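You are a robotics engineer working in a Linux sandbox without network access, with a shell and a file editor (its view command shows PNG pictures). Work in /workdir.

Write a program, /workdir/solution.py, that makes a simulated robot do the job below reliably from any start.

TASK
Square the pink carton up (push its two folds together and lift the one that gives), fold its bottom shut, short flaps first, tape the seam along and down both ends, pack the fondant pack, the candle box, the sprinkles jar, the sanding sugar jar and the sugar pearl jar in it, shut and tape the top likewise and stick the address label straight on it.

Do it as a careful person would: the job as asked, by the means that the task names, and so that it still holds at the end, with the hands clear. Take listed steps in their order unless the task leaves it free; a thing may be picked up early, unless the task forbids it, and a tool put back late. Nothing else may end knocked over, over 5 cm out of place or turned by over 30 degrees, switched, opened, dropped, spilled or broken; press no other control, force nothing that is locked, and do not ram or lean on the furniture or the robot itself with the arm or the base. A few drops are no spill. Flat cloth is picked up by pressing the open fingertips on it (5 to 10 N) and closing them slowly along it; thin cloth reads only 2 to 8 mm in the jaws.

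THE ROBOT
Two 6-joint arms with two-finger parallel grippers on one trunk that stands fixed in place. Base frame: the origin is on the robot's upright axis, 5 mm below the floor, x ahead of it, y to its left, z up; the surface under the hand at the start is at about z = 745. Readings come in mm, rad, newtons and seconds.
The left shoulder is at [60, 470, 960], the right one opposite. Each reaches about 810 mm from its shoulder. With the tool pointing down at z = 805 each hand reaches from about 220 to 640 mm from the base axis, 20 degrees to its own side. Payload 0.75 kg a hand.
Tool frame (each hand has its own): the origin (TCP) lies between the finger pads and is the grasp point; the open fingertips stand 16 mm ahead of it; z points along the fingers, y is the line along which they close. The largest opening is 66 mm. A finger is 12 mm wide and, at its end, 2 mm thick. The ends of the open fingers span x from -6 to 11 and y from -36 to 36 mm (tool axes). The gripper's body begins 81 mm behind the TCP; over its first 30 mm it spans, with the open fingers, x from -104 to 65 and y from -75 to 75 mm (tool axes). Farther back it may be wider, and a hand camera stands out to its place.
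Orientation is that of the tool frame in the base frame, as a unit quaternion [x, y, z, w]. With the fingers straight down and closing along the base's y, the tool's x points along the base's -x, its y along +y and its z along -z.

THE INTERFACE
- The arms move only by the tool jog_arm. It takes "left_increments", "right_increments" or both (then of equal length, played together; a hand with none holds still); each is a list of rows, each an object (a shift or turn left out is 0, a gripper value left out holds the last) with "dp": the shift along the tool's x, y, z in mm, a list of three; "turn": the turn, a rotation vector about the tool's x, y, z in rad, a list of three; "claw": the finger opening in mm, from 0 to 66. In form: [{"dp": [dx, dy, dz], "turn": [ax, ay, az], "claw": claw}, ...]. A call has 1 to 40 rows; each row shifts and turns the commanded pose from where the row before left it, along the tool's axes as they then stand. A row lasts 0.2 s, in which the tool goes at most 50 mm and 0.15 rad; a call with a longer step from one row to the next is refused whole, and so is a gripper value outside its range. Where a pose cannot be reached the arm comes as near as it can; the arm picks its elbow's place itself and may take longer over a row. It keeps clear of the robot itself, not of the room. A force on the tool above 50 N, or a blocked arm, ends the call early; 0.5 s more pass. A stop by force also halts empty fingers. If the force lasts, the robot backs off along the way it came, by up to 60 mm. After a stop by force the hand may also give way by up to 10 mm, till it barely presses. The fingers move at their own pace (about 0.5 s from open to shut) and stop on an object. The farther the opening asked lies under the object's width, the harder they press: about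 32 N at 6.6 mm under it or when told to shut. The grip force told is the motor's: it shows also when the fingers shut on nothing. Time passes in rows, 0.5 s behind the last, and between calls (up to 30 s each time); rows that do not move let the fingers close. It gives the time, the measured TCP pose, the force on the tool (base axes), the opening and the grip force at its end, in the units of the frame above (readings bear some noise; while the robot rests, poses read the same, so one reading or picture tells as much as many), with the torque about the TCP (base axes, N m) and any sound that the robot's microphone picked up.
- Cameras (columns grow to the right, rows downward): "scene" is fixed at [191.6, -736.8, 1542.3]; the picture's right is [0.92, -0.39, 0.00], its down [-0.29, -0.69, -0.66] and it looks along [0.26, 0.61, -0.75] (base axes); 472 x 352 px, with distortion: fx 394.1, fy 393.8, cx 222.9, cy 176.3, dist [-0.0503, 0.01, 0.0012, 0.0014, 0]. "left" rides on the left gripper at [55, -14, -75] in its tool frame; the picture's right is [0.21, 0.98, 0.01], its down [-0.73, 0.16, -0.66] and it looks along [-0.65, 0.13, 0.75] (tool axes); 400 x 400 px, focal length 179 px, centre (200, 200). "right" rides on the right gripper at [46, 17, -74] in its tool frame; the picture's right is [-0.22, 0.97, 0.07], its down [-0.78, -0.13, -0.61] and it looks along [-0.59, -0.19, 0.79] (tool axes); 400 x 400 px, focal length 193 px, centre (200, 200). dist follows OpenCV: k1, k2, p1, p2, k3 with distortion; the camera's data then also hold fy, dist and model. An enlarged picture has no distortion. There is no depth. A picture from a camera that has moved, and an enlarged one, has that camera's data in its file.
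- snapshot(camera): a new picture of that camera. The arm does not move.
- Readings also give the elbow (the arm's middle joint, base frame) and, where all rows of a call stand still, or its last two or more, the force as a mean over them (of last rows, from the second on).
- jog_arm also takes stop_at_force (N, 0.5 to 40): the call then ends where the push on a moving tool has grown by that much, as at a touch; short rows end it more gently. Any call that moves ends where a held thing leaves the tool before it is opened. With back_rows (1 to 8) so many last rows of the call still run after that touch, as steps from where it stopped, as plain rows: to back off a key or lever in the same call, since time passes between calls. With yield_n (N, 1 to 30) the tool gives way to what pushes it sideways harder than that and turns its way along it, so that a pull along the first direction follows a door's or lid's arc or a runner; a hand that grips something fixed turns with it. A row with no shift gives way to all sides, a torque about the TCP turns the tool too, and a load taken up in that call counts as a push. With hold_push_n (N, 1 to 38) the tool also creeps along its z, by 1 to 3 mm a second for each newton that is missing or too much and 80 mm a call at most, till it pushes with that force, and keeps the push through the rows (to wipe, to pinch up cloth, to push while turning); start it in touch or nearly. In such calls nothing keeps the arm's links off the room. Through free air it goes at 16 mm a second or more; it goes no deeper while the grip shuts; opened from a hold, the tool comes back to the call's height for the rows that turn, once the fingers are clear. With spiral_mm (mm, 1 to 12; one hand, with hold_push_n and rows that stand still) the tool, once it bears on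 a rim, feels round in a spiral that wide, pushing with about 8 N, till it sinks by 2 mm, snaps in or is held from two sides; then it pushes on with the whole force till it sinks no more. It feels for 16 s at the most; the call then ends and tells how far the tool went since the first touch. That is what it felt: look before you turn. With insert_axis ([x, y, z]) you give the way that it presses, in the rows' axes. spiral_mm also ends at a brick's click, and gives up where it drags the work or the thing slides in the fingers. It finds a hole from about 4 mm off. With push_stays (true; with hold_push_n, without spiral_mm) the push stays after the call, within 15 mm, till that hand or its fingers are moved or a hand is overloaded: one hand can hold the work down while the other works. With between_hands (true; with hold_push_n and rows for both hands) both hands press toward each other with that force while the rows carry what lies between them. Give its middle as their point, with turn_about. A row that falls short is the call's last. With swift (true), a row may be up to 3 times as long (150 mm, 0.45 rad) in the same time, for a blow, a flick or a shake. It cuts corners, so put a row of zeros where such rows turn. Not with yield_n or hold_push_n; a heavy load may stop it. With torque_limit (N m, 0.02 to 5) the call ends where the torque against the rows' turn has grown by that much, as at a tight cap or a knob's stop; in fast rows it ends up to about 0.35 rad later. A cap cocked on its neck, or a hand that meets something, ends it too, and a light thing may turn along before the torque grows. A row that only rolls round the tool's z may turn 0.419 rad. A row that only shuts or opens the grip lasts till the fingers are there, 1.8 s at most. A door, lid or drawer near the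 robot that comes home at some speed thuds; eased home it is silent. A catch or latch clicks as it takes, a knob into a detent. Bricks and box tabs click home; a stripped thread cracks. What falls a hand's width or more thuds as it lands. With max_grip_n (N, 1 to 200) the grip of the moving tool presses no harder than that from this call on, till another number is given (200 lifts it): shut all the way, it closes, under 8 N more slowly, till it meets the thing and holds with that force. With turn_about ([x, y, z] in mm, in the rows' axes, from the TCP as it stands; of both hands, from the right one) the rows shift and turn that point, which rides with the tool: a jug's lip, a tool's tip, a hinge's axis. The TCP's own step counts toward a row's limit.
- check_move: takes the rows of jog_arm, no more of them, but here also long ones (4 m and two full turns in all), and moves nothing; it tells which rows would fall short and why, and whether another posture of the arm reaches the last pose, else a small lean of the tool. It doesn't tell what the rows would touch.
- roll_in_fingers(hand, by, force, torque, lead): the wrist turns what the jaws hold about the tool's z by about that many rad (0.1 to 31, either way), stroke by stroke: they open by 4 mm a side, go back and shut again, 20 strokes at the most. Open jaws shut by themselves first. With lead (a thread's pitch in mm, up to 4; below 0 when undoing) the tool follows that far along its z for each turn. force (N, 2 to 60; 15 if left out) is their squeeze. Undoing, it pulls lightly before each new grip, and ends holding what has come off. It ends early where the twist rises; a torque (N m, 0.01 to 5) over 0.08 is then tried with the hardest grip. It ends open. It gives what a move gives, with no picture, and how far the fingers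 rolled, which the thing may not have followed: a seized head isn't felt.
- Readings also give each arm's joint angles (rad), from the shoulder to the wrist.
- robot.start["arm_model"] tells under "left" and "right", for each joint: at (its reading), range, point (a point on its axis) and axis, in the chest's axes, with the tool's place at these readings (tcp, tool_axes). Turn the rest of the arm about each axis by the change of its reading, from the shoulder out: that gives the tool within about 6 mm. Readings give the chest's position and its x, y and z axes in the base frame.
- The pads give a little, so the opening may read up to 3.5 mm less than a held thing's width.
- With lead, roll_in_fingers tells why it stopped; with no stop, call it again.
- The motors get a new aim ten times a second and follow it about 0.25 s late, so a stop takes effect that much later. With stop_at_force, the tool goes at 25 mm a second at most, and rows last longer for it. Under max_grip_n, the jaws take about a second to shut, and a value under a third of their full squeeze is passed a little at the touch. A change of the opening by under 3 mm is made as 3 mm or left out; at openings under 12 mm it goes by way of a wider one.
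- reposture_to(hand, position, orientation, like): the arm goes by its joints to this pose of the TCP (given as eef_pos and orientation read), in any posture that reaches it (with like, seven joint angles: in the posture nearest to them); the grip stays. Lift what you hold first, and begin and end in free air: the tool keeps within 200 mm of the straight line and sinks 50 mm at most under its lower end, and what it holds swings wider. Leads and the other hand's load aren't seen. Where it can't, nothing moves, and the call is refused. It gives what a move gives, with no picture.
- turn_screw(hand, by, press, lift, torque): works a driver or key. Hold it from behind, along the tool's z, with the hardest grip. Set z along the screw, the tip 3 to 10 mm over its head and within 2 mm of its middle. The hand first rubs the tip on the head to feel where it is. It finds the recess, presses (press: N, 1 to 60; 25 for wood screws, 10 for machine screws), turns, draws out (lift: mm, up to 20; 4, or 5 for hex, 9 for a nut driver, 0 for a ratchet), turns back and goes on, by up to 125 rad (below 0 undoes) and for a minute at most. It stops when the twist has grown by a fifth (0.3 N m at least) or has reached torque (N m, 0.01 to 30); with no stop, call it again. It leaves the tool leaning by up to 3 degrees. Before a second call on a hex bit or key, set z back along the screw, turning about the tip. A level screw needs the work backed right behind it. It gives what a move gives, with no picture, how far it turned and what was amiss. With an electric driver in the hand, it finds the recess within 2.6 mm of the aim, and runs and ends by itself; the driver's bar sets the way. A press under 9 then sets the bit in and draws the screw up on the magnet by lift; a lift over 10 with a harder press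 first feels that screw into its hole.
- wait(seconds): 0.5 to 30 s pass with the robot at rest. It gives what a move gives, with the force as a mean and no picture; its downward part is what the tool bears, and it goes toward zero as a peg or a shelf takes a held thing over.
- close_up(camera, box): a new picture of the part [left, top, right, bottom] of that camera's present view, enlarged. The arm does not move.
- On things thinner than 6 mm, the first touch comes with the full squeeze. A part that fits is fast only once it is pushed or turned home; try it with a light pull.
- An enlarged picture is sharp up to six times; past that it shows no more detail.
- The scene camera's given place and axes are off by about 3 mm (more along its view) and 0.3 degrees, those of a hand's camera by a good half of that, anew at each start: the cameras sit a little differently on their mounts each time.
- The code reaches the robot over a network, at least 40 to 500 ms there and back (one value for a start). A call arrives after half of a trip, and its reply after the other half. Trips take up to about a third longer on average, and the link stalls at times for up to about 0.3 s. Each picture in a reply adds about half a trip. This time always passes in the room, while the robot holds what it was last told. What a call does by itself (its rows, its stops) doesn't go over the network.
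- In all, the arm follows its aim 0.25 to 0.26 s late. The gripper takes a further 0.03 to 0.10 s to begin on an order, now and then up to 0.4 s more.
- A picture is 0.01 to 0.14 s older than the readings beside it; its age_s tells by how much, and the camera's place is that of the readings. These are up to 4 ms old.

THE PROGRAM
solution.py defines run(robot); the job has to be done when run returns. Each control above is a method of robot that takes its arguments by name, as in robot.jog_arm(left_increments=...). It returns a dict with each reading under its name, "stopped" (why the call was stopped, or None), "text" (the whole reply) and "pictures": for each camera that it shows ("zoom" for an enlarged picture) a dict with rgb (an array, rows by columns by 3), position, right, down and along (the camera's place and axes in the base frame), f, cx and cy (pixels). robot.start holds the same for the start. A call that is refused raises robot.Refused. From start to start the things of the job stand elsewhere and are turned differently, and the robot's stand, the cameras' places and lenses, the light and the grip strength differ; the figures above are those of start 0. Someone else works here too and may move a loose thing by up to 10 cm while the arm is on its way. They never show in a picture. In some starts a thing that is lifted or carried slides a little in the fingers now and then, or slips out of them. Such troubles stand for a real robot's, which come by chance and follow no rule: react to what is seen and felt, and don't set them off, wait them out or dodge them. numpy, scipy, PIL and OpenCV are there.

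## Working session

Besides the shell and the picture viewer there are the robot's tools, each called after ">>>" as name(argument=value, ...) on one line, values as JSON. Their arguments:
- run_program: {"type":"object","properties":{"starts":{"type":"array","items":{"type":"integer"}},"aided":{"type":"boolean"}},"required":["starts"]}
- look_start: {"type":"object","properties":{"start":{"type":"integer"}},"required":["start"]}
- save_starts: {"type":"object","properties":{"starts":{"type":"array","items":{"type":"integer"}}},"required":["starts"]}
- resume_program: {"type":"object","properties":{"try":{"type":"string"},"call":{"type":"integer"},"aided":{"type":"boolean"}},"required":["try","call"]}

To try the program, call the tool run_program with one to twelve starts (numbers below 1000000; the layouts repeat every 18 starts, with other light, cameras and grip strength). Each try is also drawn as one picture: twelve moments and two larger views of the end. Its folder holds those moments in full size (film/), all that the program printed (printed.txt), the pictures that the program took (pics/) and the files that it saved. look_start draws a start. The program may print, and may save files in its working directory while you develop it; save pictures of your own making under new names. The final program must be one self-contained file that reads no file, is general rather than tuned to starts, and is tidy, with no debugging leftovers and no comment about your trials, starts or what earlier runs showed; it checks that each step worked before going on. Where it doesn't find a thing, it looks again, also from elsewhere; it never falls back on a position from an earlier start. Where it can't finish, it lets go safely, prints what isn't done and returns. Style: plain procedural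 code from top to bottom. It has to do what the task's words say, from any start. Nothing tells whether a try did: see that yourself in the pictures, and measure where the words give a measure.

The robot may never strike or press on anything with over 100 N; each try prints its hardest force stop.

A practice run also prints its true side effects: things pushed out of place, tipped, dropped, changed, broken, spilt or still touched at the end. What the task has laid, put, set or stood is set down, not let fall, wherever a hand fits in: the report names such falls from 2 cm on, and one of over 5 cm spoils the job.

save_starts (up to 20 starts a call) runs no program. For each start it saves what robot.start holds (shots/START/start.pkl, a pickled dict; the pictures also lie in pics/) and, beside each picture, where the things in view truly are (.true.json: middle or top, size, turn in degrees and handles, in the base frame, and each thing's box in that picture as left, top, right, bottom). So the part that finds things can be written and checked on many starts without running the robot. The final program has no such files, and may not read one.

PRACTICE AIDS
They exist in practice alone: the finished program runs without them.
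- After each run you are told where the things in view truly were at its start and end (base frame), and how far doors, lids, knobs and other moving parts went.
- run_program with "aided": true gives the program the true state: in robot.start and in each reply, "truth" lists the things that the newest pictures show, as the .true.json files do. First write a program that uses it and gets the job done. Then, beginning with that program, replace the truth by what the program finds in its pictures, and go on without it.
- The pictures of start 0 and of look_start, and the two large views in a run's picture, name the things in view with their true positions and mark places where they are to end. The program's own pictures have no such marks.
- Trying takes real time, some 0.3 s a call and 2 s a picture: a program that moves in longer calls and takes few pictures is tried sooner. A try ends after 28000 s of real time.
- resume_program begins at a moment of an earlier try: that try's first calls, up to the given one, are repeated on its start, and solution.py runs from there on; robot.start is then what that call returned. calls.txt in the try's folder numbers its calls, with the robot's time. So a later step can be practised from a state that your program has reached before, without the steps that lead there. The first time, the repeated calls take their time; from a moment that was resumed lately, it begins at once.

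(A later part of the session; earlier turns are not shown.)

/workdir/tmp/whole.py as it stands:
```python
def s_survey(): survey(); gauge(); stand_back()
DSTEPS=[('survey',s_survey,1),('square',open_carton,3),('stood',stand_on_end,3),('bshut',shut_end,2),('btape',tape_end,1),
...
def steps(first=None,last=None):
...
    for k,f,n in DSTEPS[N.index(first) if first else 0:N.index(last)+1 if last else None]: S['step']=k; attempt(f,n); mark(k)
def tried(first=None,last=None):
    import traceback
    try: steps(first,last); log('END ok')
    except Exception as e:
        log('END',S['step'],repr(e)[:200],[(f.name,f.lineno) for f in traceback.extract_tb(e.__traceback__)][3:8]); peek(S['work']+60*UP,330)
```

View /workdir/tmp/a.png

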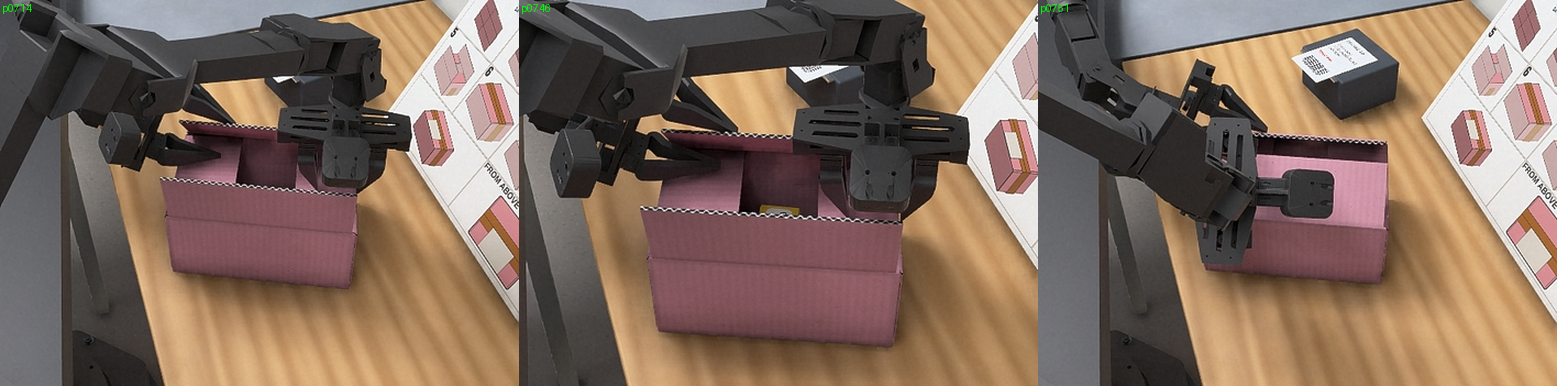

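```bash
cd /workdir && wc src/*.py tmp/whole.py && cat src/goods.py
```

```text
   390   2317  16661 src/base.py
   198   1039   7256 src/base_old.py
    89    587   4065 src/carton.py
   151    718  10027 src/dev.py
    19     59    865 src/dev0.py
   241   1815  12233 src/flaps.py
    30    264   1731 src/flip.py
   229   1575  11311 src/goods.py
    78    509   3882 src/label.py
   197   1394  10347 src/open.py
    61    323   2389 src/room.py
    38    162   1298 src/run.py
   166   1116   8460 src/see.py
    92    727   5291 src/survey.py
   230   1641  11893 src/tape.py
   220   1602  12231 src/things.py
    11     49    807 tmp/whole.py
  2440  15897 120747 total


# ---------------------------------------------------------------- the goods

GRIP_FORCE = {"fondant pack": 5, "candle box": 6, "red jar": 15, "blue jar": 15, "white jar": 15}
TILTS = (0, -20, 20, -35, 35, -45, 45)
PLACES = {"fondant pack": (0, -8), "candle box": (0, -8), "red jar": (64, -34), "blue jar": (64, 36), "white jar": (-64, 0)}
SPARE_PLACES = [(-64, -34), (-64, 36), (64, 36), (64, -34)]


def carton_blocks(box, folds):
    """The carton's body and its upper flaps, which are folded in by the angles given."""
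    C, a, m = box
    height = C[2] - S["table"]
    blocks = [block(C - height / 2 * UP, np.column_stack([a, m, UP]), (226, 156, height))]
    for flap, angle in folds.items():
        out, side, hinge, length = flap_hinge(box, flap)
        ray = spin(np.cross(out, UP), angle) @ UP
        blocks.append(block(hinge + 37.5 * ray, np.column_stack([side, ray, np.cross(side, ray)]), (length, 75, 12)))
    return blocks


def grip_point(thing):
    if thing["lying"]:
        return thing["centre"] + 14 * thing["axes"][:, 0] + 4 * UP
    return thing["centre"] + (thing["size"][2] / 2 - (5 if thing["round"] else 1)) * UP


def rights(thing, R):
    """Whether a lying jar can be stood up with this grip."""
    return thing["lying"] and R[:, 2] @ thing["axes"][:, 0] < -0.5


def best_grip(hand, thing, others, tilts):
    """The clearest way for a hand to take a thing from above, as its merit and the tool's axes."""
    p, grips = grip_point(thing), [(-1000, None)]
    for yaw in range(0, 360, 15) if thing["round"] else (0, 22, -22, 180, 202, 158):
        for tilt in tilts:
            R = aim(-UP, x=spin(UP, yaw) @ thing["axes"][:, 0]) @ spin(vec(0, 1, 0), tilt)
            if reaches(hand, way(p - 80 * R[:, 2], R), way(p, R), way(p + 60 * UP, R)):
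                room = gaps(np.vstack([hand_points(p - back * R[:, 2], R, 66) for back in (0, 30, 60)]), others).min()
                grips.append((min(room, 25) - 0.15 * abs(tilt) - 0.2 * max(stretch(hand, p, R) - 570, 0)
                              - abs(posture(hand, way(p, R))[5]) - 12 * (yaw % 15 > 0) + 20 * (room > 3 and rights(thing, R)), R))
    return max(grips, key=lambda grip: grip[0])


def aloft(hand, p, R, height):
    """A way point above p, drawn in toward the shoulder as far as the arm needs."""
    p, inward = vec(p[0], p[1], max(p[2], S["table"] + height)), unit(vec(60 - p[0], 470 * SIDE[hand] - p[1], 0))
    while stretch(hand, p, R) > 585:
        p = p + 5 * inward
    return way(p, R)


def holds(hand, thing):
    return abs(opening(hand) - thing["size"][1]) < 11


def pick(hand, name, tilts):
    """Look at a thing from close above, take it and lift it. Gives the tool's axes, or None if that did not work."""
    thing = S["things"][name]
    p, R = grip_point(thing), best_grip(hand, thing, obstacles(name), tilts)[1]
    if R is None:
        raise Failed(f"the {name} is out of reach")
    over = way(p - 80 * R[:, 2], R, 66)
    travel(**{hand: [aloft(hand, *aimed(hand), 210), onto(hand, dict(aloft(hand, over["p"], R, 210), claw=66), over), over]})
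    if not look_for(name, hand):
        return None
    turned = 0 if thing["round"] else wrap(bearing(S["things"][name]["axes"][:, 0]) - bearing(thing["axes"][:, 0]), 180)
    thing, R = S["things"][name], spin(UP, turned) @ R
    if np.linalg.norm(grip_point(thing) - p) > 12 or abs(turned) > 10:
        return None
    p = grip_point(thing)
    travel(**{hand: way(p - 40 * R[:, 2], R)})
    move(**{hand: [way(p), way()]}, speed=90)
    move(**{hand: [way(claw=0)] + [way()] * 4}, max_grip_n=GRIP_FORCE[name])
    rep('grip ' + name, hand)
    if holds(hand, thing):
        move(**{hand: way(p + 50 * UP)}, speed=120)
    if holds(hand, thing):
        note(name, S["seen"][name] + (0, 0, wrap(bearing(R[:, 1]) + 90 - S["seen"][name][2], 180), 0, 0, 0))
        S["held"] = name, hand, p, R
        return R
    let_go(hand, 66)
    search(name)
    return None


def let_go(hand, claw):
    (p, R), S["held"] = aimed(hand), None
    move(**{hand: [way(claw=claw), way(), way(p - 50 * R[:, 2]), aloft(hand, p - 50 * R[:, 2], R, 210)]}, speed=120, max_grip_n=200)


def put(hand, name, places, R, height):
    """Carry a thing to the first of the places where it goes all the way down. Gives that place, or None if it slipped out."""
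    thing = S["things"][name]
    for p in places:
        above = way(p + 60 * UP, R)
        travel(**{hand: [aloft(hand, *aimed(hand), height), onto(hand, aloft(hand, p, R, height), above), above]})
        if holds(hand, thing):
            press_on(hand, [way(p), way()], speed=60)
        rep('put', hand)
        arrived = holds(hand, thing)
        if not arrived or pose(hand)[0][2] < p[2] + 12:
            let_go(hand, min(thing["size"][1] + 10, 66))
            return p if arrived else None
    raise Failed(f"the {name} does not go down into its place")


def ease(name):
    """How well each hand can take a thing where it stands."""
    return {hand: best_grip(hand, S["things"][name], obstacles(name), TILTS)[0] for hand in HANDS}


def shift(name, spots):
    """Take a thing to the best of the spots: each is a place on the table, its merit and the turns allowed there.

    A lying jar is stood up on the way, or else laid down with its lid toward the arm."""
    grips = ease(name)
    hand, other = HANDS if grips["left"] > min(grips["right"], 0) else HANDS[::-1]
    stand_back([other])
    R = pick(hand, name, TILTS)
    if R is not None:
        thing, others, ways = S["things"][name], obstacles(name), []
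        tip, size = np.eye(3), S["seen"][name][3:]
        if rights(thing, R):
            tip, size = spin(thing["axes"][:, 1], -90), size[::-1]
        R, grip = tip @ R, tip @ (grip_point(thing) - thing["centre"]) + UP
        body = lattice((-0.5, 0.5, 4), (-0.5, 0.5, 3), (-0.3, 0.5, 3)) * size @ thing["axes"].T
        for spot, merit, yaws in sorted(spots, key=lambda spot: -spot[1]) + [(thing["centre"], -200, [S["seen"][name][2], *range(0, 360, 30)])]:
            if ways and merit + 24 < max(w[0] for w in ways):
                break
            centre = vec(spot[0], spot[1], S["table"] + size[2] / 2)
            if shape_of(name, size) == "lying jar":
                yaws = bearing(vec(60, 470 * SIDE[hand], 0) - centre) + vec(0, -45, 45)
            for yaw in yaws:
                Q = spin(UP, yaw - S["seen"][name][2])
                p = centre + Q @ grip
                if reaches(hand, way(p - 50 * Q @ R[:, 2], Q @ R), way(p + 50 * UP, Q @ R), way(p, Q @ R)):
                    room = gaps(np.vstack([centre + body @ Q.T] + [hand_points(p + up * UP, Q @ R, 60) for up in (0, 40)]), others).min()
                    ways.append((min(room, 25, 8 * room - 21) + merit - abs(posture(hand, way(p, Q @ R))[5]), p, yaw, Q))
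        if not ways:
            raise Failed(f"there is no place to set the {name} down")
        merit, p, yaw, Q = max(ways, key=lambda w: w[0])
        log('shift', name, hand, round(merit), p)
        spare = [w[1] for w in ways if w[2] == yaw and w[0] > merit - 25 and np.linalg.norm(w[1] - p) > 70]
        p = put(hand, name, [p] + spare[:1] + [vec(*thing["centre"][:2], p[2])], Q @ R, size[2] + (175 if "height" in S else 95))
        if p is None:
            search(name)
        else:
            note(name, np.r_[(p - Q @ grip)[:2], yaw, size])
    stand_back([hand])


def free_spots(name, zones):
    """Spots on the left of the table, the better the farther they lie from the zones."""
    half, height = S["things"][name]["size"][[0, 2]] * (0.5, 1)
    places = lattice((200, 640, 19), (0, 440, 19), (S["table"] + 20, 0, 1))
    places = places[(on_table(places) > half + 10) & (gaps(np.array([places, places + (height - 20) * UP]), obstacles(name)).min(0) > half + 8)]
    merits = (0.2 * np.minimum(gaps(places, zones + [handover_zone()]), 70) - 60 * (gaps(places, zones) < half + 8)
              - 0.02 * np.linalg.norm(places[:, :2] - (330, 200), axis=1))
    return [(place, merit, range(0, 360, 30)) for place, merit in zip(places, merits)]


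def clear(zones, but=None):
    """Take the goods that stand in the zones to the side."""
    for _ in range(10):
        names = [name for name in GRIP_FORCE if name in S["things"] and name != but and gaps(footprint(S["things"][name]), zones).min() < 0]
        if not names:
            return
        name = max(names, key=lambda name: max(ease(name).values()))
        shift(name, free_spots(name, zones))
    raise Failed("no room could be made on the table")


def handover_zone():
    """Where the left hand sets the goods down for the right one."""
    return block(S["work"] + (-75, 185, 0), spin(UP, -15), (120, 100, 200))


def hand_over(name):
    """Bring a thing to where the right hand can take it from straight above."""
    thing, zones = S["things"][name], [handover_zone()]
    clear(zones, name)
    for margin in ((40, 110, 200), (120, 140, 200)):
        if max(ease(name).values()) < 3:
            clear(zones + [dict(thing, size=thing["size"] + margin)], name)
    places = zones[0]["centre"] + lattice((-40, 40, 5), (-30, 15, 4), (thing["size"][2] / 2, 0, 1)) @ zones[0]["axes"].T
    yaws = S["yaw"] + 90 + np.arange(0, 360, 30 if thing["round"] else 180)
    merits = [best_grip("right", dict(thing, centre=place, axes=spin(UP, yaws[0])), obstacles(name), (0,))[0] for place in places]
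    shift(name, [(place, 2 * min(merit, 18) + 0.3 * min(inside, 90), yaws) for place, merit, inside in zip(places, merits, on_table(places))
                 if inside > 28 and stretch("right", place + thing["size"][2] / 2 * UP, aim(-UP, x=heading(0))) < 584] + free_spots(name, [thing]))


def lies_inside(name):
    """Whether the carton shows a thing's colour from above; a jar's is sought beside the packs."""
    C, a, m = carton_box()
    travel(right=onto("right", looking(C + (-40, -30, 210), C - 60 * UP, 0)))
    view, floor = snap("right"), lattice((-100, 100, 51), (-64, 64, 33), (-60, 0, 1))
    floor = floor[np.abs(floor[:, 0]) >= 32 * ("jar" in name)]
    return np.nansum(sample(coloured(view, KINDS[name][0]), project(view, C + floor[None] @ np.array([a, m, UP])))) > 15


def pack_one(name):
    for _ in range(10):
        box = C, a, m = set_carton(18, 60)
        S["carton blocks"] = carton_blocks(box, dict(zip(FLAPS, S["standing"][4:])))
        stand_back(["left"])
        if S["things"][name]["lying"]:
            shift(name, free_spots(name, []))
        elif best_grip("right", S["things"][name], obstacles(name), (0,))[0] < 6:
            hand_over(name)
        elif pick("right", name, (0,)) is not None:
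            thing = S["things"][name]
            height = grip_point(thing)[2] + 8 + (name == "candle box") * S["seen"]["fondant pack"][5]
            places = [vec(*(C + s * a + t * m)[:2], height) for s, t in [PLACES[name]] + SPARE_PLACES * thing["round"]]
            if put("right", name, places, aim(-UP, x=-m), thing["size"][2] + 180) is not None or lies_inside(name):
                return
            search(name)
    raise Failed(f"the {name} could not be packed")


def pack():
    for name in [name for name in GRIP_FORCE if name in S["things"]]:
        pack_one(name)
        del S["things"][name]
        mark(name.split()[0])
    S["carton blocks"] = []
    stand_back()
```

```bash
cd /workdir && cat src/things.py
```

```text
# ---------------------------------------------------------------- finding the things on the table

# The colour, shape, usual size and spread of the size of each thing.
KINDS = {"leaflet": ("white", "sheet", (40, 420, 2), (0.01, 0.01, 0.01)),
         "label": ("white", "sheet", (114, 76, 74.5), (0.01, 0.01, 1)), "gun": ("blue", "gun", (128, 20, 43.5), (0.01, 0.01, 0.01)),
         "fondant pack": ("green", "box", (76, 45, 32), (5, 4, 3)), "candle box": ("yellow", "box", (79, 42, 25), (5, 4, 3)),
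         "red jar": ("red", "jar", (45, 45, 69), (3, 0.01, 6)), "blue jar": ("blue", "jar", (45, 45, 69), (3, 0.01, 6)),
         "white jar": ("white", "jar", (45, 45, 69), (3, 0.01, 6))}


def closed(mask):
    return cv2.morphologyEx(np.uint8(mask), cv2.MORPH_CLOSE, np.ones((5, 5)))


def hulls(mask):
    filled = mask.copy()
    for patch in cv2.findContours(closed(mask), cv2.RETR_LIST, cv2.CHAIN_APPROX_SIMPLE)[0]:
        cv2.fillConvexPoly(filled, cv2.convexHull(patch), 1)
    return filled


def coloured(view, colour):
    """Where a picture shows a colour, with the white print on a pack. The carton's pink tells the camera's colour cast."""
    cast = S["pink"][view["camera"]] - (0.32, 0.06)
    red, blue = np.moveaxis(view["tint"] - cast, -1, 0)
    wood = S["wood"][view["camera"]] - cast
    masks = {"red": (red > 0.62) & (blue > -0.3), "blue": blue - red > 0.4, "green": (red < -0.1) & (blue < -0.1),
             "yellow": (np.abs(red - 0.1) < 0.18) & (blue < min(wood[1] - 0.22, -0.6)),
             "white": (np.hypot(red, blue) < 0.12) & (view["light"] > 0.8 * S["bright"][view["camera"]])}
    mask, white = np.uint8(masks[colour] & (view["light"] > 55)), closed(masks["white"])
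    if colour in ("green", "yellow"):
        count, labels = cv2.connectedComponents(white)
        within = np.bincount(labels.ravel(), hulls(mask).ravel(), count) / np.bincount(labels.ravel())
        mask = hulls(mask | swollen(white & (within[labels] > 0.2), 2 if view["camera"] in HANDS else 1))
    return np.float32(white if colour == "white" else mask)


def not_table(view):
    """Where a picture shows something else than the table, the carton and the robot."""
    plain = likeness(view, S["wood"][view["camera"]], (0.09, 0.15)) + pink(view, 0.05)
    return np.float32(closed((plain < 0.3) | (coloured(view, "red") + coloured(view, "blue") > 0)))


def papers(view):
    """Where a picture shows the leaflet and the label, unless something stands before them."""
    leaflet = S["things"]["leaflet"]
    face = leaflet["centre"] + vec((0, 1, 1), (0, -1, 1), (0, -1, -1), (0, 1, -1)) * (leaflet["size"] / 2 + 8) @ leaflet["axes"].T
    return swollen(covered(view, np.vstack([[face], thing_faces("sheet", *S["seen"]["label"])])), 2)


def prisms(shape, length, width, height):
    """The parts of a thing that bear its colour: each one's outline from above, its foot and its top."""
    square, circle = vec((1, 1), (-1, 1), (-1, -1), (1, -1)) / 2, 0.51 * np.array([heading(deg)[:2] for deg in range(0, 360, 30)])
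    return {"sheet": [(square * (length, width), height - 0.2, height)], "box": [(square * (length, width), 0, height)],
            "jar": [(circle * length, height - 14, height)],
            "lying jar": [(square * (length, width * c), height * (1 - s) / 2, height * (1 + s) / 2) for c, s, _ in map(heading, (15, 45, 75))],
            "gun": [(square * (length, width) + (4, 0), 14.5, height), (circle * 75 + (132, 27), 54, 55)]}[shape]


def thing_faces(shape, x, y, yaw, *size):
    faces = []
    for ring, foot, top in prisms(shape, *size):
        low, high = np.insert(ring, 2, foot, 1), np.insert(ring, 2, top, 1)
        faces += [(low[i - 1], low[i], high[i], high[i - 1]) for i in range(len(ring))]
        faces += [(high[i], high[i + 1], high[-i - 2], high[-i - 1]) for i in range(len(ring) // 2 - 1)]
    return np.array(faces) @ spin(UP, yaw).T + (x, y, S["table"])


def shape_of(name, size):
    return "lying jar" if "jar" in name and size[0] > size[2] else KINDS[name][1]


def note(name, numbers):
    """Keep a thing's place, turn and size, and the room that it takes. A lying jar's turn points to its lid."""
    shape = shape_of(name, numbers[3:])
    numbers[2] = numbers[2] if shape in ("gun", "lying jar") else wrap(numbers[2], 180)
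    numbers[4] = numbers[3] if shape == "jar" else numbers[4]
    S["seen"][name] = numbers
    foot, axes, (length, width, height) = vec(*numbers[:2], S["table"]), spin(UP, numbers[2]), numbers[3:]
    middle, size = {"leaflet": ((50, 0, 130), (10, 420, 297)), "label": ((14, 0, 37.5), (142, 120, 75)),
                    "gun": ((132, 27, 29), (112, 112, 58))}.get(name, ((0, 0, height / 2), (length + 1.5, width + 1.5, height)))
    S["things"][name] = block(foot + axes @ middle, axes @ spin(vec(0, 1, 0), 26 * (name == "leaflet")), size, shape in ("jar", "gun"))
    S["things"][name]["lying"] = shape == "lying jar"
    if name == "gun":
        S["things"]["handle"] = block(foot + 29 * UP, axes, (122, 22, 30))
        S["things"]["roller"] = block(foot + axes @ (195, -25, 29), axes, (105, 45, 58))


def likeliest(name, views, maps, size, allowed):
    """The likeliest of the allowed places for a thing: how well it fits, its x and y, and its turn."""
    shape = shape_of(name, size)
    grid = plan_grid(S["table"] + (size[2] / 2 if shape == "lying jar" else size[2] - 3))
    hidden = [(blackish(view) | (pink(view) > 0.5) & ("height" in S)) & (name != "label") for view in views]
    plans = np.array([sample(np.where(behind & (shown == 0), np.nan, shown), project(view, grid)) for view, shown, behind in zip(views, maps, hidden)])
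    plan, places = np.float32(np.nansum(plans, 0) / np.maximum(np.isfinite(plans).sum(0) + 0.2, min(len(views) / 2, 2.2))), []
    for yaw in range(-90, {"jar": -89, "gun": 270}.get(shape, 90), 10):
        body = np.zeros((101, 101), np.uint8)
        for ring, _, _ in prisms(shape, *size):
            cv2.fillConvexPoly(body, np.int32(400 + 2 * ring @ spin(UP, yaw)[1::-1, :2].T), 1, shift=3)
        border = swollen(body, 4) & ~swollen(body, 1)
        score = allowed * cv2.filter2D(plan, -1, np.float32(body / body.sum() - border / border.sum()), borderType=cv2.BORDER_CONSTANT)
        places.append((score.max(), *grid.reshape(-1, 3)[score.argmax(), :2], yaw))
    return max(places)


def sides(name):
    """A thing's length, width and height on each of the sides that it may have come to rest on."""
    small, middle, large = np.sort(S["seen"][name][3:])
    return {"jar": [(small, middle, large), (large, middle, small)],
            "box": [(large, middle, small), (large, small, middle)]}.get(KINDS[name][1], [S["seen"][name][3:]])


def seek(name, views, within=140, sizes=None):
    """Look for a thing in the views, so far from where it was last seen. Tells whether it was found."""
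    colour, _, usual, spread = KINDS[name]
    grid, allowed, found = plan_grid(S["table"] + 15), S["top"].copy(), []
    if name in S["seen"]:
        usual, spread = S["seen"][name][3:], (0.01, 0.01, 0.01)
        allowed &= np.linalg.norm(grid[..., :2] - S["seen"][name][:2], axis=2) < within
    if name != "leaflet" and (colour == "white" or sizes):
        allowed &= gaps(grid + 55 * UP, [S["things"]["leaflet"]]) > 25
    if "jar" in name:
        allowed &= gaps(grid, obstacles(name)) > 5
    for size in sizes or [usual]:
        shape = shape_of(name, size)
        maps = [not_table(view) if shape == "lying jar" else coloured(view, colour) for view in views]
        if name == "white jar" or shape == "lying jar":
            maps = [np.where(papers(view) & (shown > 0), np.nan, shown) for view, shown in zip(views, maps)]
        score, *place = likeliest(name, views, maps, size, allowed)

        def scene(numbers):
            faces = thing_faces(shape, *numbers)
            return [(view, faces) for view in views]

        numbers, doubt, agree = fit(scene, np.r_[place, size], np.r_[8, 8, 0.01 if shape == "jar" else 8, spread], maps, (6, 4, 3, 2))
        inside, around = agreement(views, maps, thing_faces(shape, *numbers))
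        seen_log(name, numbers, score, doubt, f'{shape} {inside:.2f} {around:.2f}')
        plain = {"jar": score > 0.42, "lying jar": inside - around > 0.4}.get(shape, inside > 0.35)
        if (plain or name not in S["seen"]) and score > 0.12 and doubt[:2].max() < 4 + 9 * (name == "leaflet"):
            found.append((inside - around + (shape == "jar"), numbers))
    if found:
        note(name, max(found, key=lambda one: one[0])[1])
        if shape_of(name, S["seen"][name][3:]) == "lying jar":
            find_lid(name, views)
    return bool(found)


def find_lid(name, views):
    """Turn what is noted of a lying jar round if its other end shows clearly more of the lid's colour."""
    thing = S["things"][name]
    ends = thing["centre"] + lattice((0.34, 0.46, 3), (-0.15, 0.15, 3), (0.45, 0, 1)) * vec([(1, 1, 1)], [(-1, 1, 1)]) * thing["size"] @ thing["axes"].T
    lid, foot = np.nanmean(np.hstack([sample(coloured(view, KINDS[name][0]), project(view, ends)) for view in views]), 1)
    log('lid', lid, foot)
    note(name, S["seen"][name] + (0, 0, 180 * (foot > lid + 0.1), 0, 0, 0))


def look_for(name, hand):
    """Find a thing anew from where the hand is, or else from elsewhere. Tells whether the hand could stay."""
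    views, just_found = [snap(hand), snap("scene")], S.pop("found", None) == name
    if seek(name, views):
        if KINDS[name][1] == "box":
            seek(name, [enlarged(views[0], S["things"][name]["centre"], 80)], 40)
        return True
    if not just_found:
        search(name)
    return just_found


def search(name):
    """Look all over the table for a thing that has been moved or has fallen."""
    travel(**{hand: aloft(hand, *aimed(hand), 250) for hand in HANDS})
    for hand in ("right",) if name == "gun" else HANDS:
        views = []
        for x, y in ((300, 330), (420, 200), (260, 40), (380, 60)):
            place = vec(x, SIDE[hand] * y - 170 * (hand == "right"), S["table"])
            travel(**{hand: onto(hand, looking(place + 330 * UP, place + (100, 0, 0), 0))})
            views.append(snap(hand))
        stand_back([hand])
        if seek(name, views + [snap("scene")], 2000, sides(name)):
            S["found"] = name
            return
    raise Failed(f"the {name} is not to be seen")


def find_table(views):
    """Note the table's tint, and which points of the plan lie on the table."""
    grid, plans = plan_grid(S["table"]), []
    S["wood"], S["bright"] = {}, {}
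    for camera in S["pink"]:
        own = [view for view in views if view["camera"] == camera]
        seen = np.vstack([sample(np.dstack([view["tint"], view["light"], pink(view)]), project(view, grid[45:110:2, 60:270:2])) for view in own])
        S["wood"][camera], S["bright"][camera] = np.median(seen[seen[..., 3] < 0.3][:, :2], 0), np.median(seen[seen[..., 3] > 0.7][:, 2])
        plans += [sample(pink(view) + likeness(view, S["wood"][camera], (0.07, 0.12)), project(view, grid)) for view in own]
    bare = np.nansum(plans, 0) / (np.isfinite(plans).sum(0) + 0.5) > 0.45
    count, labels, stats, _ = cv2.connectedComponentsWithStats(swollen(~swollen(~bare, 3), 3).astype(np.uint8))
    top = np.zeros(bare.shape, np.uint8)
    cv2.fillConvexPoly(top, cv2.convexHull(cv2.findNonZero(np.uint8(labels == 1 + stats[1:, 4].argmax()))), 1)
    S["top"] = top > 0
    S["edge"] = grid[S["top"] & (np.abs(grid[..., 1] - WORK_Y) < 30)][:, 0].min()


def on_table(points):
    """How far the points lie inside the table's edge."""
    inside = 4 * cv2.distanceTransform(np.uint8(S["top"]), cv2.DIST_L2, 5)
    return np.nan_to_num(sample(inside, (points[None, :, 1::-1] - plan_grid(0)[0, 0, 1::-1]) / 4)[0])


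def survey():
    views, S["flat"] = calibrate(look_round())
    for hand in HANDS:
        S["aim"][hand] = S["aim"][hand] + S["offset"][hand]
        S["command"][hand] = S["command"][hand][0] + S["base"][hand], S["command"][hand][1]
    find_table(views)
    S.update({"seen": {}, "things": {}, "carton blocks": []})
    for name in KINDS:
        if not seek(name, views):
            raise Failed(f"the {name} is not to be seen")
    choose_work_place(175)
```

```bash
cd /workdir && cat src/base.py src/room.py src/run.py tmp/whole.py
```

```text
import re

import cv2
import numpy as np
from scipy.optimize import least_squares
from scipy.spatial.transform import Rotation

HANDS = ("left", "right")
SIDE = {"left": 1.0, "right": -1.0}
UP = np.array([0.0, 0.0, 1.0])
TIP = 16.0              # the fingertips stand this far ahead of the TCP

S = {}                  # what is known so far: the robot, its last reading, the commanded poses, the things


class Failed(Exception):
    """A step did not work and could not be put right."""


class Stopped(Failed):
    """The robot ended a move early."""


# ---------------------------------------------------------------- geometry

def vec(*v):
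    return np.array(v, float)


def unit(v):
    return np.asarray(v, float) / np.linalg.norm(v)


def heading(deg):
    return vec(np.cos(np.radians(deg)), np.sin(np.radians(deg)), 0)


def bearing(v):
    return np.degrees(np.arctan2(v[1], v[0]))


def wrap(deg, period=360.0):
    return (deg + period / 2) % period - period / 2


def spin(axis, deg):
    return Rotation.from_rotvec(unit(axis) * np.radians(deg)).as_matrix()


def rotvec(R):
    return Rotation.from_matrix(R).as_rotvec()


def rotmat(v):
    return Rotation.from_rotvec(v).as_matrix()


def aim(z, y=None, x=None):
    """Tool axes with the fingers along z, and the tool's y or x as near as can be to the one given."""
    z = unit(z)
    y = unit(np.cross(z, x)) if y is None else unit(y - z * np.dot(y, z))
    return np.column_stack([np.cross(y, z), y, z])


# ---------------------------------------------------------------- the arms

UPPER_ARM, FOREARM, HAND = 305.85, 300.0, 199.7
ELBOW_SET = np.arctan2(59.55, 300.0)
LOW = vec(-3.054, -1.815, 0.035, -3.054, -1.832, -3.054)
HIGH = vec(3.054, 1.221, 3.106, 3.054, 2.199, 3.054)
STIFFNESS = vec(50, 230, 230, 65, 45, 10)       # of the joints, N m for each radian
FRICTION = vec(4, 12, 12, 4, 3, 8) / 1000       # so many radians a joint stays behind its motor's aim
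SAG = vec(15, 30, 35, 60, 60, 60) / 1000        # and at most so many it gives way under the weight
LONGEST_LEAD = 75.0     # the robot drops a command that lies farther than this from the tool
STATE = ("aim", "lead", "push", "sense")
MIRROR = np.diag([1.0, -1.0, 1.0])
TOOL_AT_ZERO = np.array([[0.0, 0, 1], [0, 1, 0], [-1, 0, 0]])


def about(i, rad):
    c, s = np.cos(rad), np.sin(rad)
    R = np.eye(3)
    j, k = (i + 1) % 3, (i + 2) % 3
    R[j, j], R[j, k], R[k, j], R[k, k] = c, -s, s, c
    return R


def arm_points(hand, q):
    """Elbow, wrist, TCP and tool axes at the six joint angles q."""
    R = about(2, q[0]) @ about(1, q[1])
    elbow = vec(60, -470, 960) + R @ vec(59.55, 0, 300)
    R = R @ about(1, q[2] - np.pi / 2)
    wrist = elbow + FOREARM * R[:, 0]
    R = R @ about(0, q[3]) @ about(1, q[4]) @ about(0, q[5])
    M = MIRROR if hand == "left" else np.eye(3)
    return *(np.array([elbow, wrist, wrist + HAND * R[:, 0]]) @ M + S["base"][hand]), M @ R @ TOOL_AT_ZERO @ M


def joints_for(hand, p, R, near):
    """The joint angles nearest to `near` for a pose, whatever their range; None beyond the arm's length."""
    p = p - S["base"][hand]
    if hand == "left":
        p, R = MIRROR @ p, MIRROR @ R @ MIRROR
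    w = p - HAND * R[:, 2] - vec(60, -470, 960)
    out, far = np.hypot(w[0], w[1]), np.linalg.norm(w)
    if not 120 < far < UPPER_ARM + FOREARM - 1:
        return None
    lift = np.arccos((UPPER_ARM ** 2 + far ** 2 - FOREARM ** 2) / (2 * UPPER_ARM * far))
    bend = np.arccos((far ** 2 - UPPER_ARM ** 2 - FOREARM ** 2) / (2 * UPPER_ARM * FOREARM))
    q = [np.arctan2(w[1], w[0]), np.arctan2(out, w[2]) - lift - ELBOW_SET, bend + ELBOW_SET]
    W = (about(2, q[0]) @ about(1, q[1] + q[2] - np.pi / 2)).T @ R @ TOOL_AT_ZERO.T
    ways = []
    for s in (1, -1):
        way = vec(*q, np.arctan2(s * W[1, 0], -s * W[2, 0]), s * np.arccos(np.clip(W[0, 0], -1, 1)),
                  np.arctan2(s * W[0, 1], s * W[0, 2]))
        ways.append(near + wrap(way - near, 2 * np.pi))
    return min(ways, key=lambda way: np.abs(way - near).sum())


def joint_room(q):
    return -1.0 if q is None else min((q - LOW).min(), (HIGH - q).min())


def jacobian(hand, q):
    """Metres and radians at the TCP for each radian of each joint."""
    p, R = arm_points(hand, q)[2:]
    columns = []
    for nudge in 1e-5 * np.eye(6):
        p1, R1 = arm_points(hand, q + nudge)[2:]
        columns.append(np.r_[(p1 - p) / 1000, rotvec(R1 @ R.T)] / 1e-5)
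    return np.column_stack(columns)


def read_pose(hand):
    r = S["reading"]
    return r[hand + "_eef_pos"] + S["base"][hand], Rotation.from_quat(r[hand + "_orientation"]).as_matrix()


def joints(hand):
    """The true joint angles: those read, put right by the offsets found in the calibration."""
    q = np.delete(np.array(S["reading"][hand + "_joint angles"], float), 2)
    finer = joints_for(hand, *read_pose(hand), q)
    return (q if finer is None or np.abs(finer - q).max() > 0.03 else finer) + S["offset"][hand]


def pose(hand):
    return arm_points(hand, joints(hand))[2:]


def force(hand):
    return np.array(S["reading"][hand + "_wrist_force"], float)


def moment(hand):
    return np.array(S["reading"][hand + "_moment"], float)


def opening(hand):
    return S["reading"][hand + "_gripper_width"]


def aimed(hand):
    return arm_points(hand, S["aim"][hand])[2:]


def way(p=None, R=None, claw=None, push=None, q=None):
    """A way point: reached along a line, or with all joints turning evenly if they are given.

    `push` is the force that the hand is to press with there, with or without a torque about the TCP."""
    return dict(p=p, R=R, claw=claw, push=None if push is None else np.r_[push, 0, 0, 0][:6], q=q)


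def within_reach(hand, p, R):
    """A pose, drawn in if it lies just beyond the stretched arm, and steeper if the left gripper comes near the platform."""
    for _ in range(12):
        if hand == "right" or p[0] > 400 or R[0, 2] < 0.4 or gaps(p + GRIPPER @ R.T, [PLATFORM]).min() > 14:
            break
        tip, R = p + TIP * R[:, 2], spin(vec(0, 1, 0), 1) @ R
        p = tip - TIP * R[:, 2]
    wrist = p - HAND * R[:, 2] - vec(60, 470 * SIDE[hand], 960) - S["base"][hand]
    return p - np.clip(np.linalg.norm(wrist) - 600, 0, 25) * unit(wrist), R


def lowest(hand, q):
    return hand_points(*arm_points(hand, q)[2:], 66)[:, 2].min()


def leg(hand, q0, point, speed, turn, rows=None):
    """The joint angles from q0 to a way point, one row apart; on a way by the joints the hand is kept from dipping."""
    p0, R0 = arm_points(hand, q0)[2:]
    if point["q"] is not None:
        change = point["q"] - q0
        rates = [jacobian(hand, q0 + t * change) @ change for t in np.linspace(0, 1, 5)]
        need = max(max(np.linalg.norm(r[:3]) * 5000 / speed, np.linalg.norm(r[3:]) / turn) for r in rates)
        rows = rows or int(max(need, np.abs(change).max() / 0.2)) + 1
        steps, floor = [q0 + change * k / rows for k in range(1, rows + 1)], min(lowest(hand, q0), lowest(hand, point["q"]))
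        for q in steps:
            p = arm_points(hand, q)[2]
            q[1] -= max(floor - 3 - lowest(hand, q), 0) / np.hypot(p[0] - 60, p[1] - 470 * SIDE[hand])
        return steps
    shift = np.zeros(3) if point["p"] is None else point["p"] - p0
    twist = np.zeros(3) if point["R"] is None else rotvec(R0.T @ point["R"])
    rows = rows or int(max(np.linalg.norm(shift) * 5 / speed, np.linalg.norm(twist) / turn)) + 1
    out = [q0]
    for k in range(1, rows + 1):
        out.append(joints_for(hand, *within_reach(hand, p0 + shift * k / rows, R0 @ rotmat(twist * k / rows)), out[-1]))
        if joint_room(out[-1]) < 0:
            raise Failed(f"the {hand} arm does not reach {np.round(p0 + shift * k / rows)}")
    return out[1:]


def ordered(hand, q, lead):
    """The pose to command so that the motors aim `lead` beyond the true joint angles q."""
    return arm_points(hand, np.clip(q + lead - S["offset"][hand], LOW + 0.01, HIGH - 0.01))[2:]


def lead_for(hand, q, push):
    """How far the motors must aim beyond the joint angles q for the hand to press with that force and torque."""
    J = jacobian(hand, q)
    lead = J.T @ push / STIFFNESS
    return lead / max(1.0, 1000 * np.linalg.norm(J[:3] @ lead) / (0.7 * LONGEST_LEAD))


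def strain(hand):
    return np.linalg.norm(S["command"][hand][0] - read_pose(hand)[0])


def state_of(hand):
    return np.array([S[key][hand] for key in STATE])


def plan_rows(paths, speed, turn):
    """For each hand its rows, the hands in time with each other.

    A row holds the joint angles, the motors' lead, the part of it that is a push, the way that each joint last
    turned (its friction acts against that), and the opening."""
    plan = {hand: [(state_of(hand), None)] for hand in paths}
    for i in range(max(len(path) for path in paths.values())):
        points = {hand: path[min(i, len(path) - 1)] for hand, path in paths.items()}
        rows = max(len(leg(hand, plan[hand][-1][0][0], point, speed, turn)) for hand, point in points.items())
        for hand, point in points.items():
            q0, _, push0, sense = plan[hand][-1][0]
            steps = leg(hand, q0, point, speed, turn, rows)
            push1 = 0 if point["push"] is None else lead_for(hand, steps[-1], point["push"])
            for k, (before, q) in enumerate(zip([q0] + steps, steps)):
                sense = np.clip(sense + (q - before) / 0.003, -1, 1)
                push = push0 + (push1 - push0) * (k + 1) / rows
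                plan[hand].append((np.array([q, S["trim"][hand] + FRICTION * sense + push, push, sense]), point["claw"]))
    return {hand: rows[1:] for hand, rows in plan.items()}


def short_rows(plan):
    """The same plan, with rows that are too long for the robot split up."""
    fine, last = {hand: [] for hand in plan}, {hand: state_of(hand) for hand in plan}
    for rows in zip(*plan.values()):
        parts = 1
        for hand, (state, _) in zip(plan, rows):
            (p0, R0), (p1, R1) = ordered(hand, *last[hand][:2]), ordered(hand, *state[:2])
            parts = max(parts, 1 + int(max(np.linalg.norm(p1 - p0) / 45, np.linalg.norm(rotvec(R0.T @ R1)) / 0.135,
                                           np.abs(state[0] - last[hand][0]).max() / 0.25)))
        for hand, (state, claw) in zip(plan, rows):
            fine[hand] += [(last[hand] + (state - last[hand]) * (k + 1) / parts, claw) for k in range(parts)]
            last[hand] = state
    return fine


def play(plan, options):
    """Send planned rows to the robot. Gives why they were stopped, or None, and the commanded poses on the way."""
    orders, passed = {}, {}
    for hand, rows in plan.items():
        passed[hand] = [S["command"][hand]] + [ordered(hand, *state[:2]) for state, _ in rows]
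        orders[hand + "_increments"] = [
            {"dp": (R0.T @ (p1 - p0)).tolist(), "turn": rotvec(R0.T @ R1).tolist(),
             **({} if claw is None else {"claw": float(claw)})}
            for (p0, R0), (p1, R1), (_, claw) in zip(passed[hand], passed[hand][1:], rows)]
    S["reading"] = S["robot"].jog_arm(**orders, **options)
    S["heard"] += S["reading"].get("heard") or ""
    short = [float(mm) for mm in re.findall(r"short by ([\d.]+) mm", S["reading"]["text"])]
    S["astray"].update(plan if short else ())
    return S["reading"]["stopped"] or ("out of reach" if sum(short) > 15 else None), passed


def move(left=None, right=None, speed=150, turn=0.12, **options):
    """Take the hands through way points. The move goes on when something that lay between the fingers leaves them."""
    paths = {hand: [path] if isinstance(path, dict) else path for hand, path in zip(HANDS, (left, right)) if path}
    plan, restarts, S["heard"] = plan_rows(paths, speed, turn), 0, ""
    while any(plan.values()):
        plan = short_rows(plan)
        part = {hand: rows[:40] for hand, rows in plan.items()}
        stopped, passed = play(part, options)
        if S["held"] and S["held"][0] == "gun" and opening("right") < 8:
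            stopped, S["held"], S["gun fell"] = "left without the tape gun", None, True
        if stopped and "left the tool" in stopped and restarts < 12:
            restarts += 1
            row = re.search(r"row (\d+)", stopped)
            count = len(next(iter(plan.values())))
            done = min(int(row[1]) if row else 40, 40, count - 1)
            plan = {hand: plan.get(hand, [(state_of(hand), None)] * count)[done:] for hand in HANDS}
            for hand in HANDS:
                take_stock(hand)
        elif stopped:
            for hand in part if "row's line" in stopped else HANDS:
                take_stock(hand, passed[hand] if "row's line" in stopped else None)
            raise Stopped("a hand was " + stopped)
        else:
            for hand, rows in part.items():
                S["command"][hand] = passed[hand][-1]
                for key, value in zip(STATE, rows[-1][0]):
                    S[key][hand] = value
            plan = {hand: rows[40:] for hand, rows in plan.items()}
            for hand in HANDS if max(map(strain, HANDS)) > LONGEST_LEAD else ():
                take_stock(hand)


def press_on(hand, path, **options):
    """A move that may well be stopped by what the hand meets."""
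    try:
        move(**{hand: path}, **options)
    except Stopped:
        restate(hand)


def travel(left=None, right=None, speed=200, turn=0.12):
    """Move through free air, and learn from where the hands come to rest how much the joints sag there."""
    move(left, right, speed, turn)
    for hand, path in zip(HANDS, (left, right)):
        behind = np.abs(S["aim"][hand] + S["lead"][hand] - joints(hand))
        if path and (hand in S["astray"] or (behind > SAG + vec(0, 0.025, 0, 0, 0, 0)).any()):
            restate(hand)
        if path:
            short = S["aim"][hand] - joints(hand)
            S["trim"][hand] = np.clip(S["trim"][hand] + 0.8 * short, -SAG, SAG)
            S["aim"][hand], S["lead"][hand] = joints(hand), S["lead"][hand] + short


def restate(hand):
    """Give the robot the commanded pose outright: rows only add to it, and it is changed unasked near the robot."""
    p, R = S["command"][hand]
    before = S["aim"][hand] + S["lead"][hand] - joints(hand)
    try:
        S["reading"] = S["robot"].reposture_to(hand=hand, position=(p - S["base"][hand]).tolist(), like=list(S["reading"][hand + "_joint angles"]),
                                               orientation=Rotation.from_matrix(R).as_quat().tolist())
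        S["astray"].discard(hand)
    except S["robot"].Refused as e:
        log('refused', e)
    log(f"[{S['robot'].n}] restate", hand, (1000 * before).astype(int), (1000 * (S["aim"][hand] + S["lead"][hand] - joints(hand))).astype(int))


def take_stock(hand, line=None):
    """Note where a stop has left the commanded pose: on the rows' line as far as the tool got, or else at the tool."""
    p, R = read_pose(hand)
    places = [] if line else [(p, R)]
    for (p0, R0), (p1, R1) in zip(line, line[1:]) if line else []:
        t = np.clip(np.dot(p - p0, p1 - p0) / max(np.dot(p1 - p0, p1 - p0), 1e-9), 0, 1)
        places.append((p0 + t * (p1 - p0), R0 @ rotmat(t * rotvec(R0.T @ R1))))
    S["command"][hand] = min(places, key=lambda place: np.linalg.norm(place[0] - p))
    q = joints_for(hand, *S["command"][hand], joints(hand) - S["offset"][hand])
    S["aim"][hand] = joints(hand)
    S["lead"][hand] = np.zeros(6) if q is None else q + S["offset"][hand] - joints(hand)
    S["push"][hand], S["sense"][hand] = np.zeros(6), np.zeros(6)


def course(hand, *path):
    """The joint angles all along a path, begun with the wrist bent its usual way."""
    steps = [joints_for(hand, *within_reach(hand, path[0]["p"], path[0]["R"]), vec(0, 0, 1.5, 0, 1.5, 0))]
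    if steps[0] is not None and steps[0][4] < 0:
        steps[0] = wrap(steps[0] * vec(1, 1, 1, 1, -1, 1) + np.pi * vec(0, 0, 0, 1, 0, 1), 2 * np.pi)
    if joint_room(steps[0]) < 0:
        raise Failed(f"the {hand} arm does not reach {np.round(path[0]['p'])}")
    for point in path[1:]:
        steps += leg(hand, steps[-1], point, 150, 0.12)
    return np.array(steps)


def posture(hand, *path):
    return course(hand, *path)[0]


def onto(hand, *path):
    """A way point that takes the arm by its joints to the beginning of a path."""
    return way(q=posture(hand, *path), claw=path[0]["claw"])


def begin(robot):
    S.update(robot=robot, reading=robot.start, held=None, astray=set(), command={}, base={hand: np.zeros(3) for hand in HANDS})
    for key in STATE + ("trim", "offset"):
        S[key] = {hand: np.zeros(6) for hand in HANDS}
    for hand in HANDS:
        take_stock(hand)
        restate(hand)


# ---------------------------------------------------------------- room for the hands

def block(centre, axes, size, round=False):
    return dict(centre=np.array(centre, float), axes=axes, size=np.array(size, float), round=round)


PLATFORM = block((0, 0, 783), np.eye(3), (356, 1200, 100))      # that the arms stand on


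def gaps(points, blocks):
    """The distance from each point to the nearest of the blocks, below zero inside one."""
    least = np.full(points.shape[:-1], 1000.0)
    for b in blocks:
        local = np.abs((points - b["centre"]) @ b["axes"])
        if b["round"]:
            local[..., 0], local[..., 1] = np.hypot(local[..., 0], local[..., 1]), 0
        out = local - b["size"] / 2
        least = np.minimum(least, np.linalg.norm(np.maximum(out, 0), axis=-1) + np.minimum(out.max(-1), 0))
    return least


def lattice(*spans):
    return np.stack(np.meshgrid(*[np.linspace(*span) for span in spans]), -1).reshape(-1, len(spans))


def footprint(thing):
    ring = np.array([heading(deg) for deg in range(0, 360, 15)])
    ring = ring / (1 if thing["round"] else np.abs(ring).max(1)[:, None])
    return thing["centre"] + (np.vstack([ring, ring + UP]) * thing["size"] / 2) @ thing["axes"].T


FINGERS = lattice((-1, 1, 3), (-1, 1, 2), (0, 1, 7)).T
GRIPPER = np.vstack([lattice((-25, 25, 2), (-75, 75, 9), (-111, -81, 3)), lattice((40, 65, 2), (-30, 30, 4), (-100, -70, 3)),
                     lattice((-111, -60, 4), (-21, 21, 3), (-140, -96, 3)), lattice((-35, 35, 3), (-35, 35, 3), (-200, -120, 4))])


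def hand_points(p, R, claw):
    u, v, t = FINGERS
    fingers = np.column_stack([u * (7 + 23 * t), v * (claw / 2 + 2 + 19 * np.minimum(1.8 * t, 1)), TIP - 97 * t])
    return p + np.vstack([fingers, GRIPPER]) @ R.T


def stretch(hand, p, R):
    return np.linalg.norm(p - HAND * R[:, 2] - vec(60, 470 * SIDE[hand], 960) - S["base"][hand])


def reaches(hand, *path, most=592):
    """Whether the arm gets along a path with room in its joints, its elbow and its wrist never straight."""
    if max(stretch(hand, w["p"], w["R"]) for w in path) > most:
        return False
    try:
        steps = course(hand, *path)
    except Failed:
        return False
    return joint_room(steps) > 0.08 and steps[:, 4].min() > 0.2


def obstacles(but=None):
    return [b for name, b in S["things"].items() if name != but] + S["carton blocks"] + [PLATFORM]


# ---------------------------------------------------------------- the job

def retreat():
    """Ease off, set down what is held where it was taken from, and draw both hands back."""
    name, holder, p, R = S["held"] or (None,) * 4
    for hand in HANDS:
        take_stock(hand)
        restate(hand)
    for hand in HANDS:
        here, axes = aimed(hand)
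        claw = None if hand == holder else min(opening(hand) + 30, 66)
        back = here + 10 * UP - (0 if hand == holder else 20) * axes[:, 2]
        try:
            move(**{hand: [way(claw=claw), way(back), aloft(hand, back, axes, 280 + 150 * (hand == holder and name == "gun"))]}, speed=80)
        except Failed:
            restate(hand)
    stand_back([hand for hand in HANDS if hand != holder])
    if S.pop("gun fell", False):
        recover_gun()
    elif name == "gun":
        return_gun()
    elif name:
        put(holder, name, [p], R, 240)
    stand_back()


def attempt(step, tries):
    """Do a step, anew after a mishap."""
    for left in reversed(range(tries)):
        try:
            return step()
        except (Failed, S["robot"].Refused) as why:
            log('RETRY', step.__name__, repr(why)[:200]); peek(S['work'] + 60 * UP, 330)
            retreat()
            if not left:
                raise
def s_survey(): survey(); gauge(); stand_back()
DSTEPS=[('survey',s_survey,1),('square',open_carton,3),('stood',stand_on_end,3),('bshut',shut_end,2),('btape',tape_end,1),
 ('flip',turn_over,1),('splay',open_top,3),('pack',pack,3),('tshut',shut_end,2),('ttape',tape_end,1),('label',stick_label,1)]
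def steps(first=None,last=None):
    N=[s[0] for s in DSTEPS]; S.setdefault('held',None); S.setdefault('astray',set())
    for k,f,n in DSTEPS[N.index(first) if first else 0:N.index(last)+1 if last else None]: S['step']=k; attempt(f,n); mark(k)
def tried(first=None,last=None):
    import traceback
    try: steps(first,last); log('END ok')
    except Exception as e:
        log('END',S['step'],repr(e)[:200],[(f.name,f.lineno) for f in traceback.extract_tb(e.__traceback__)][3:8]); peek(S['work']+60*UP,330)
```

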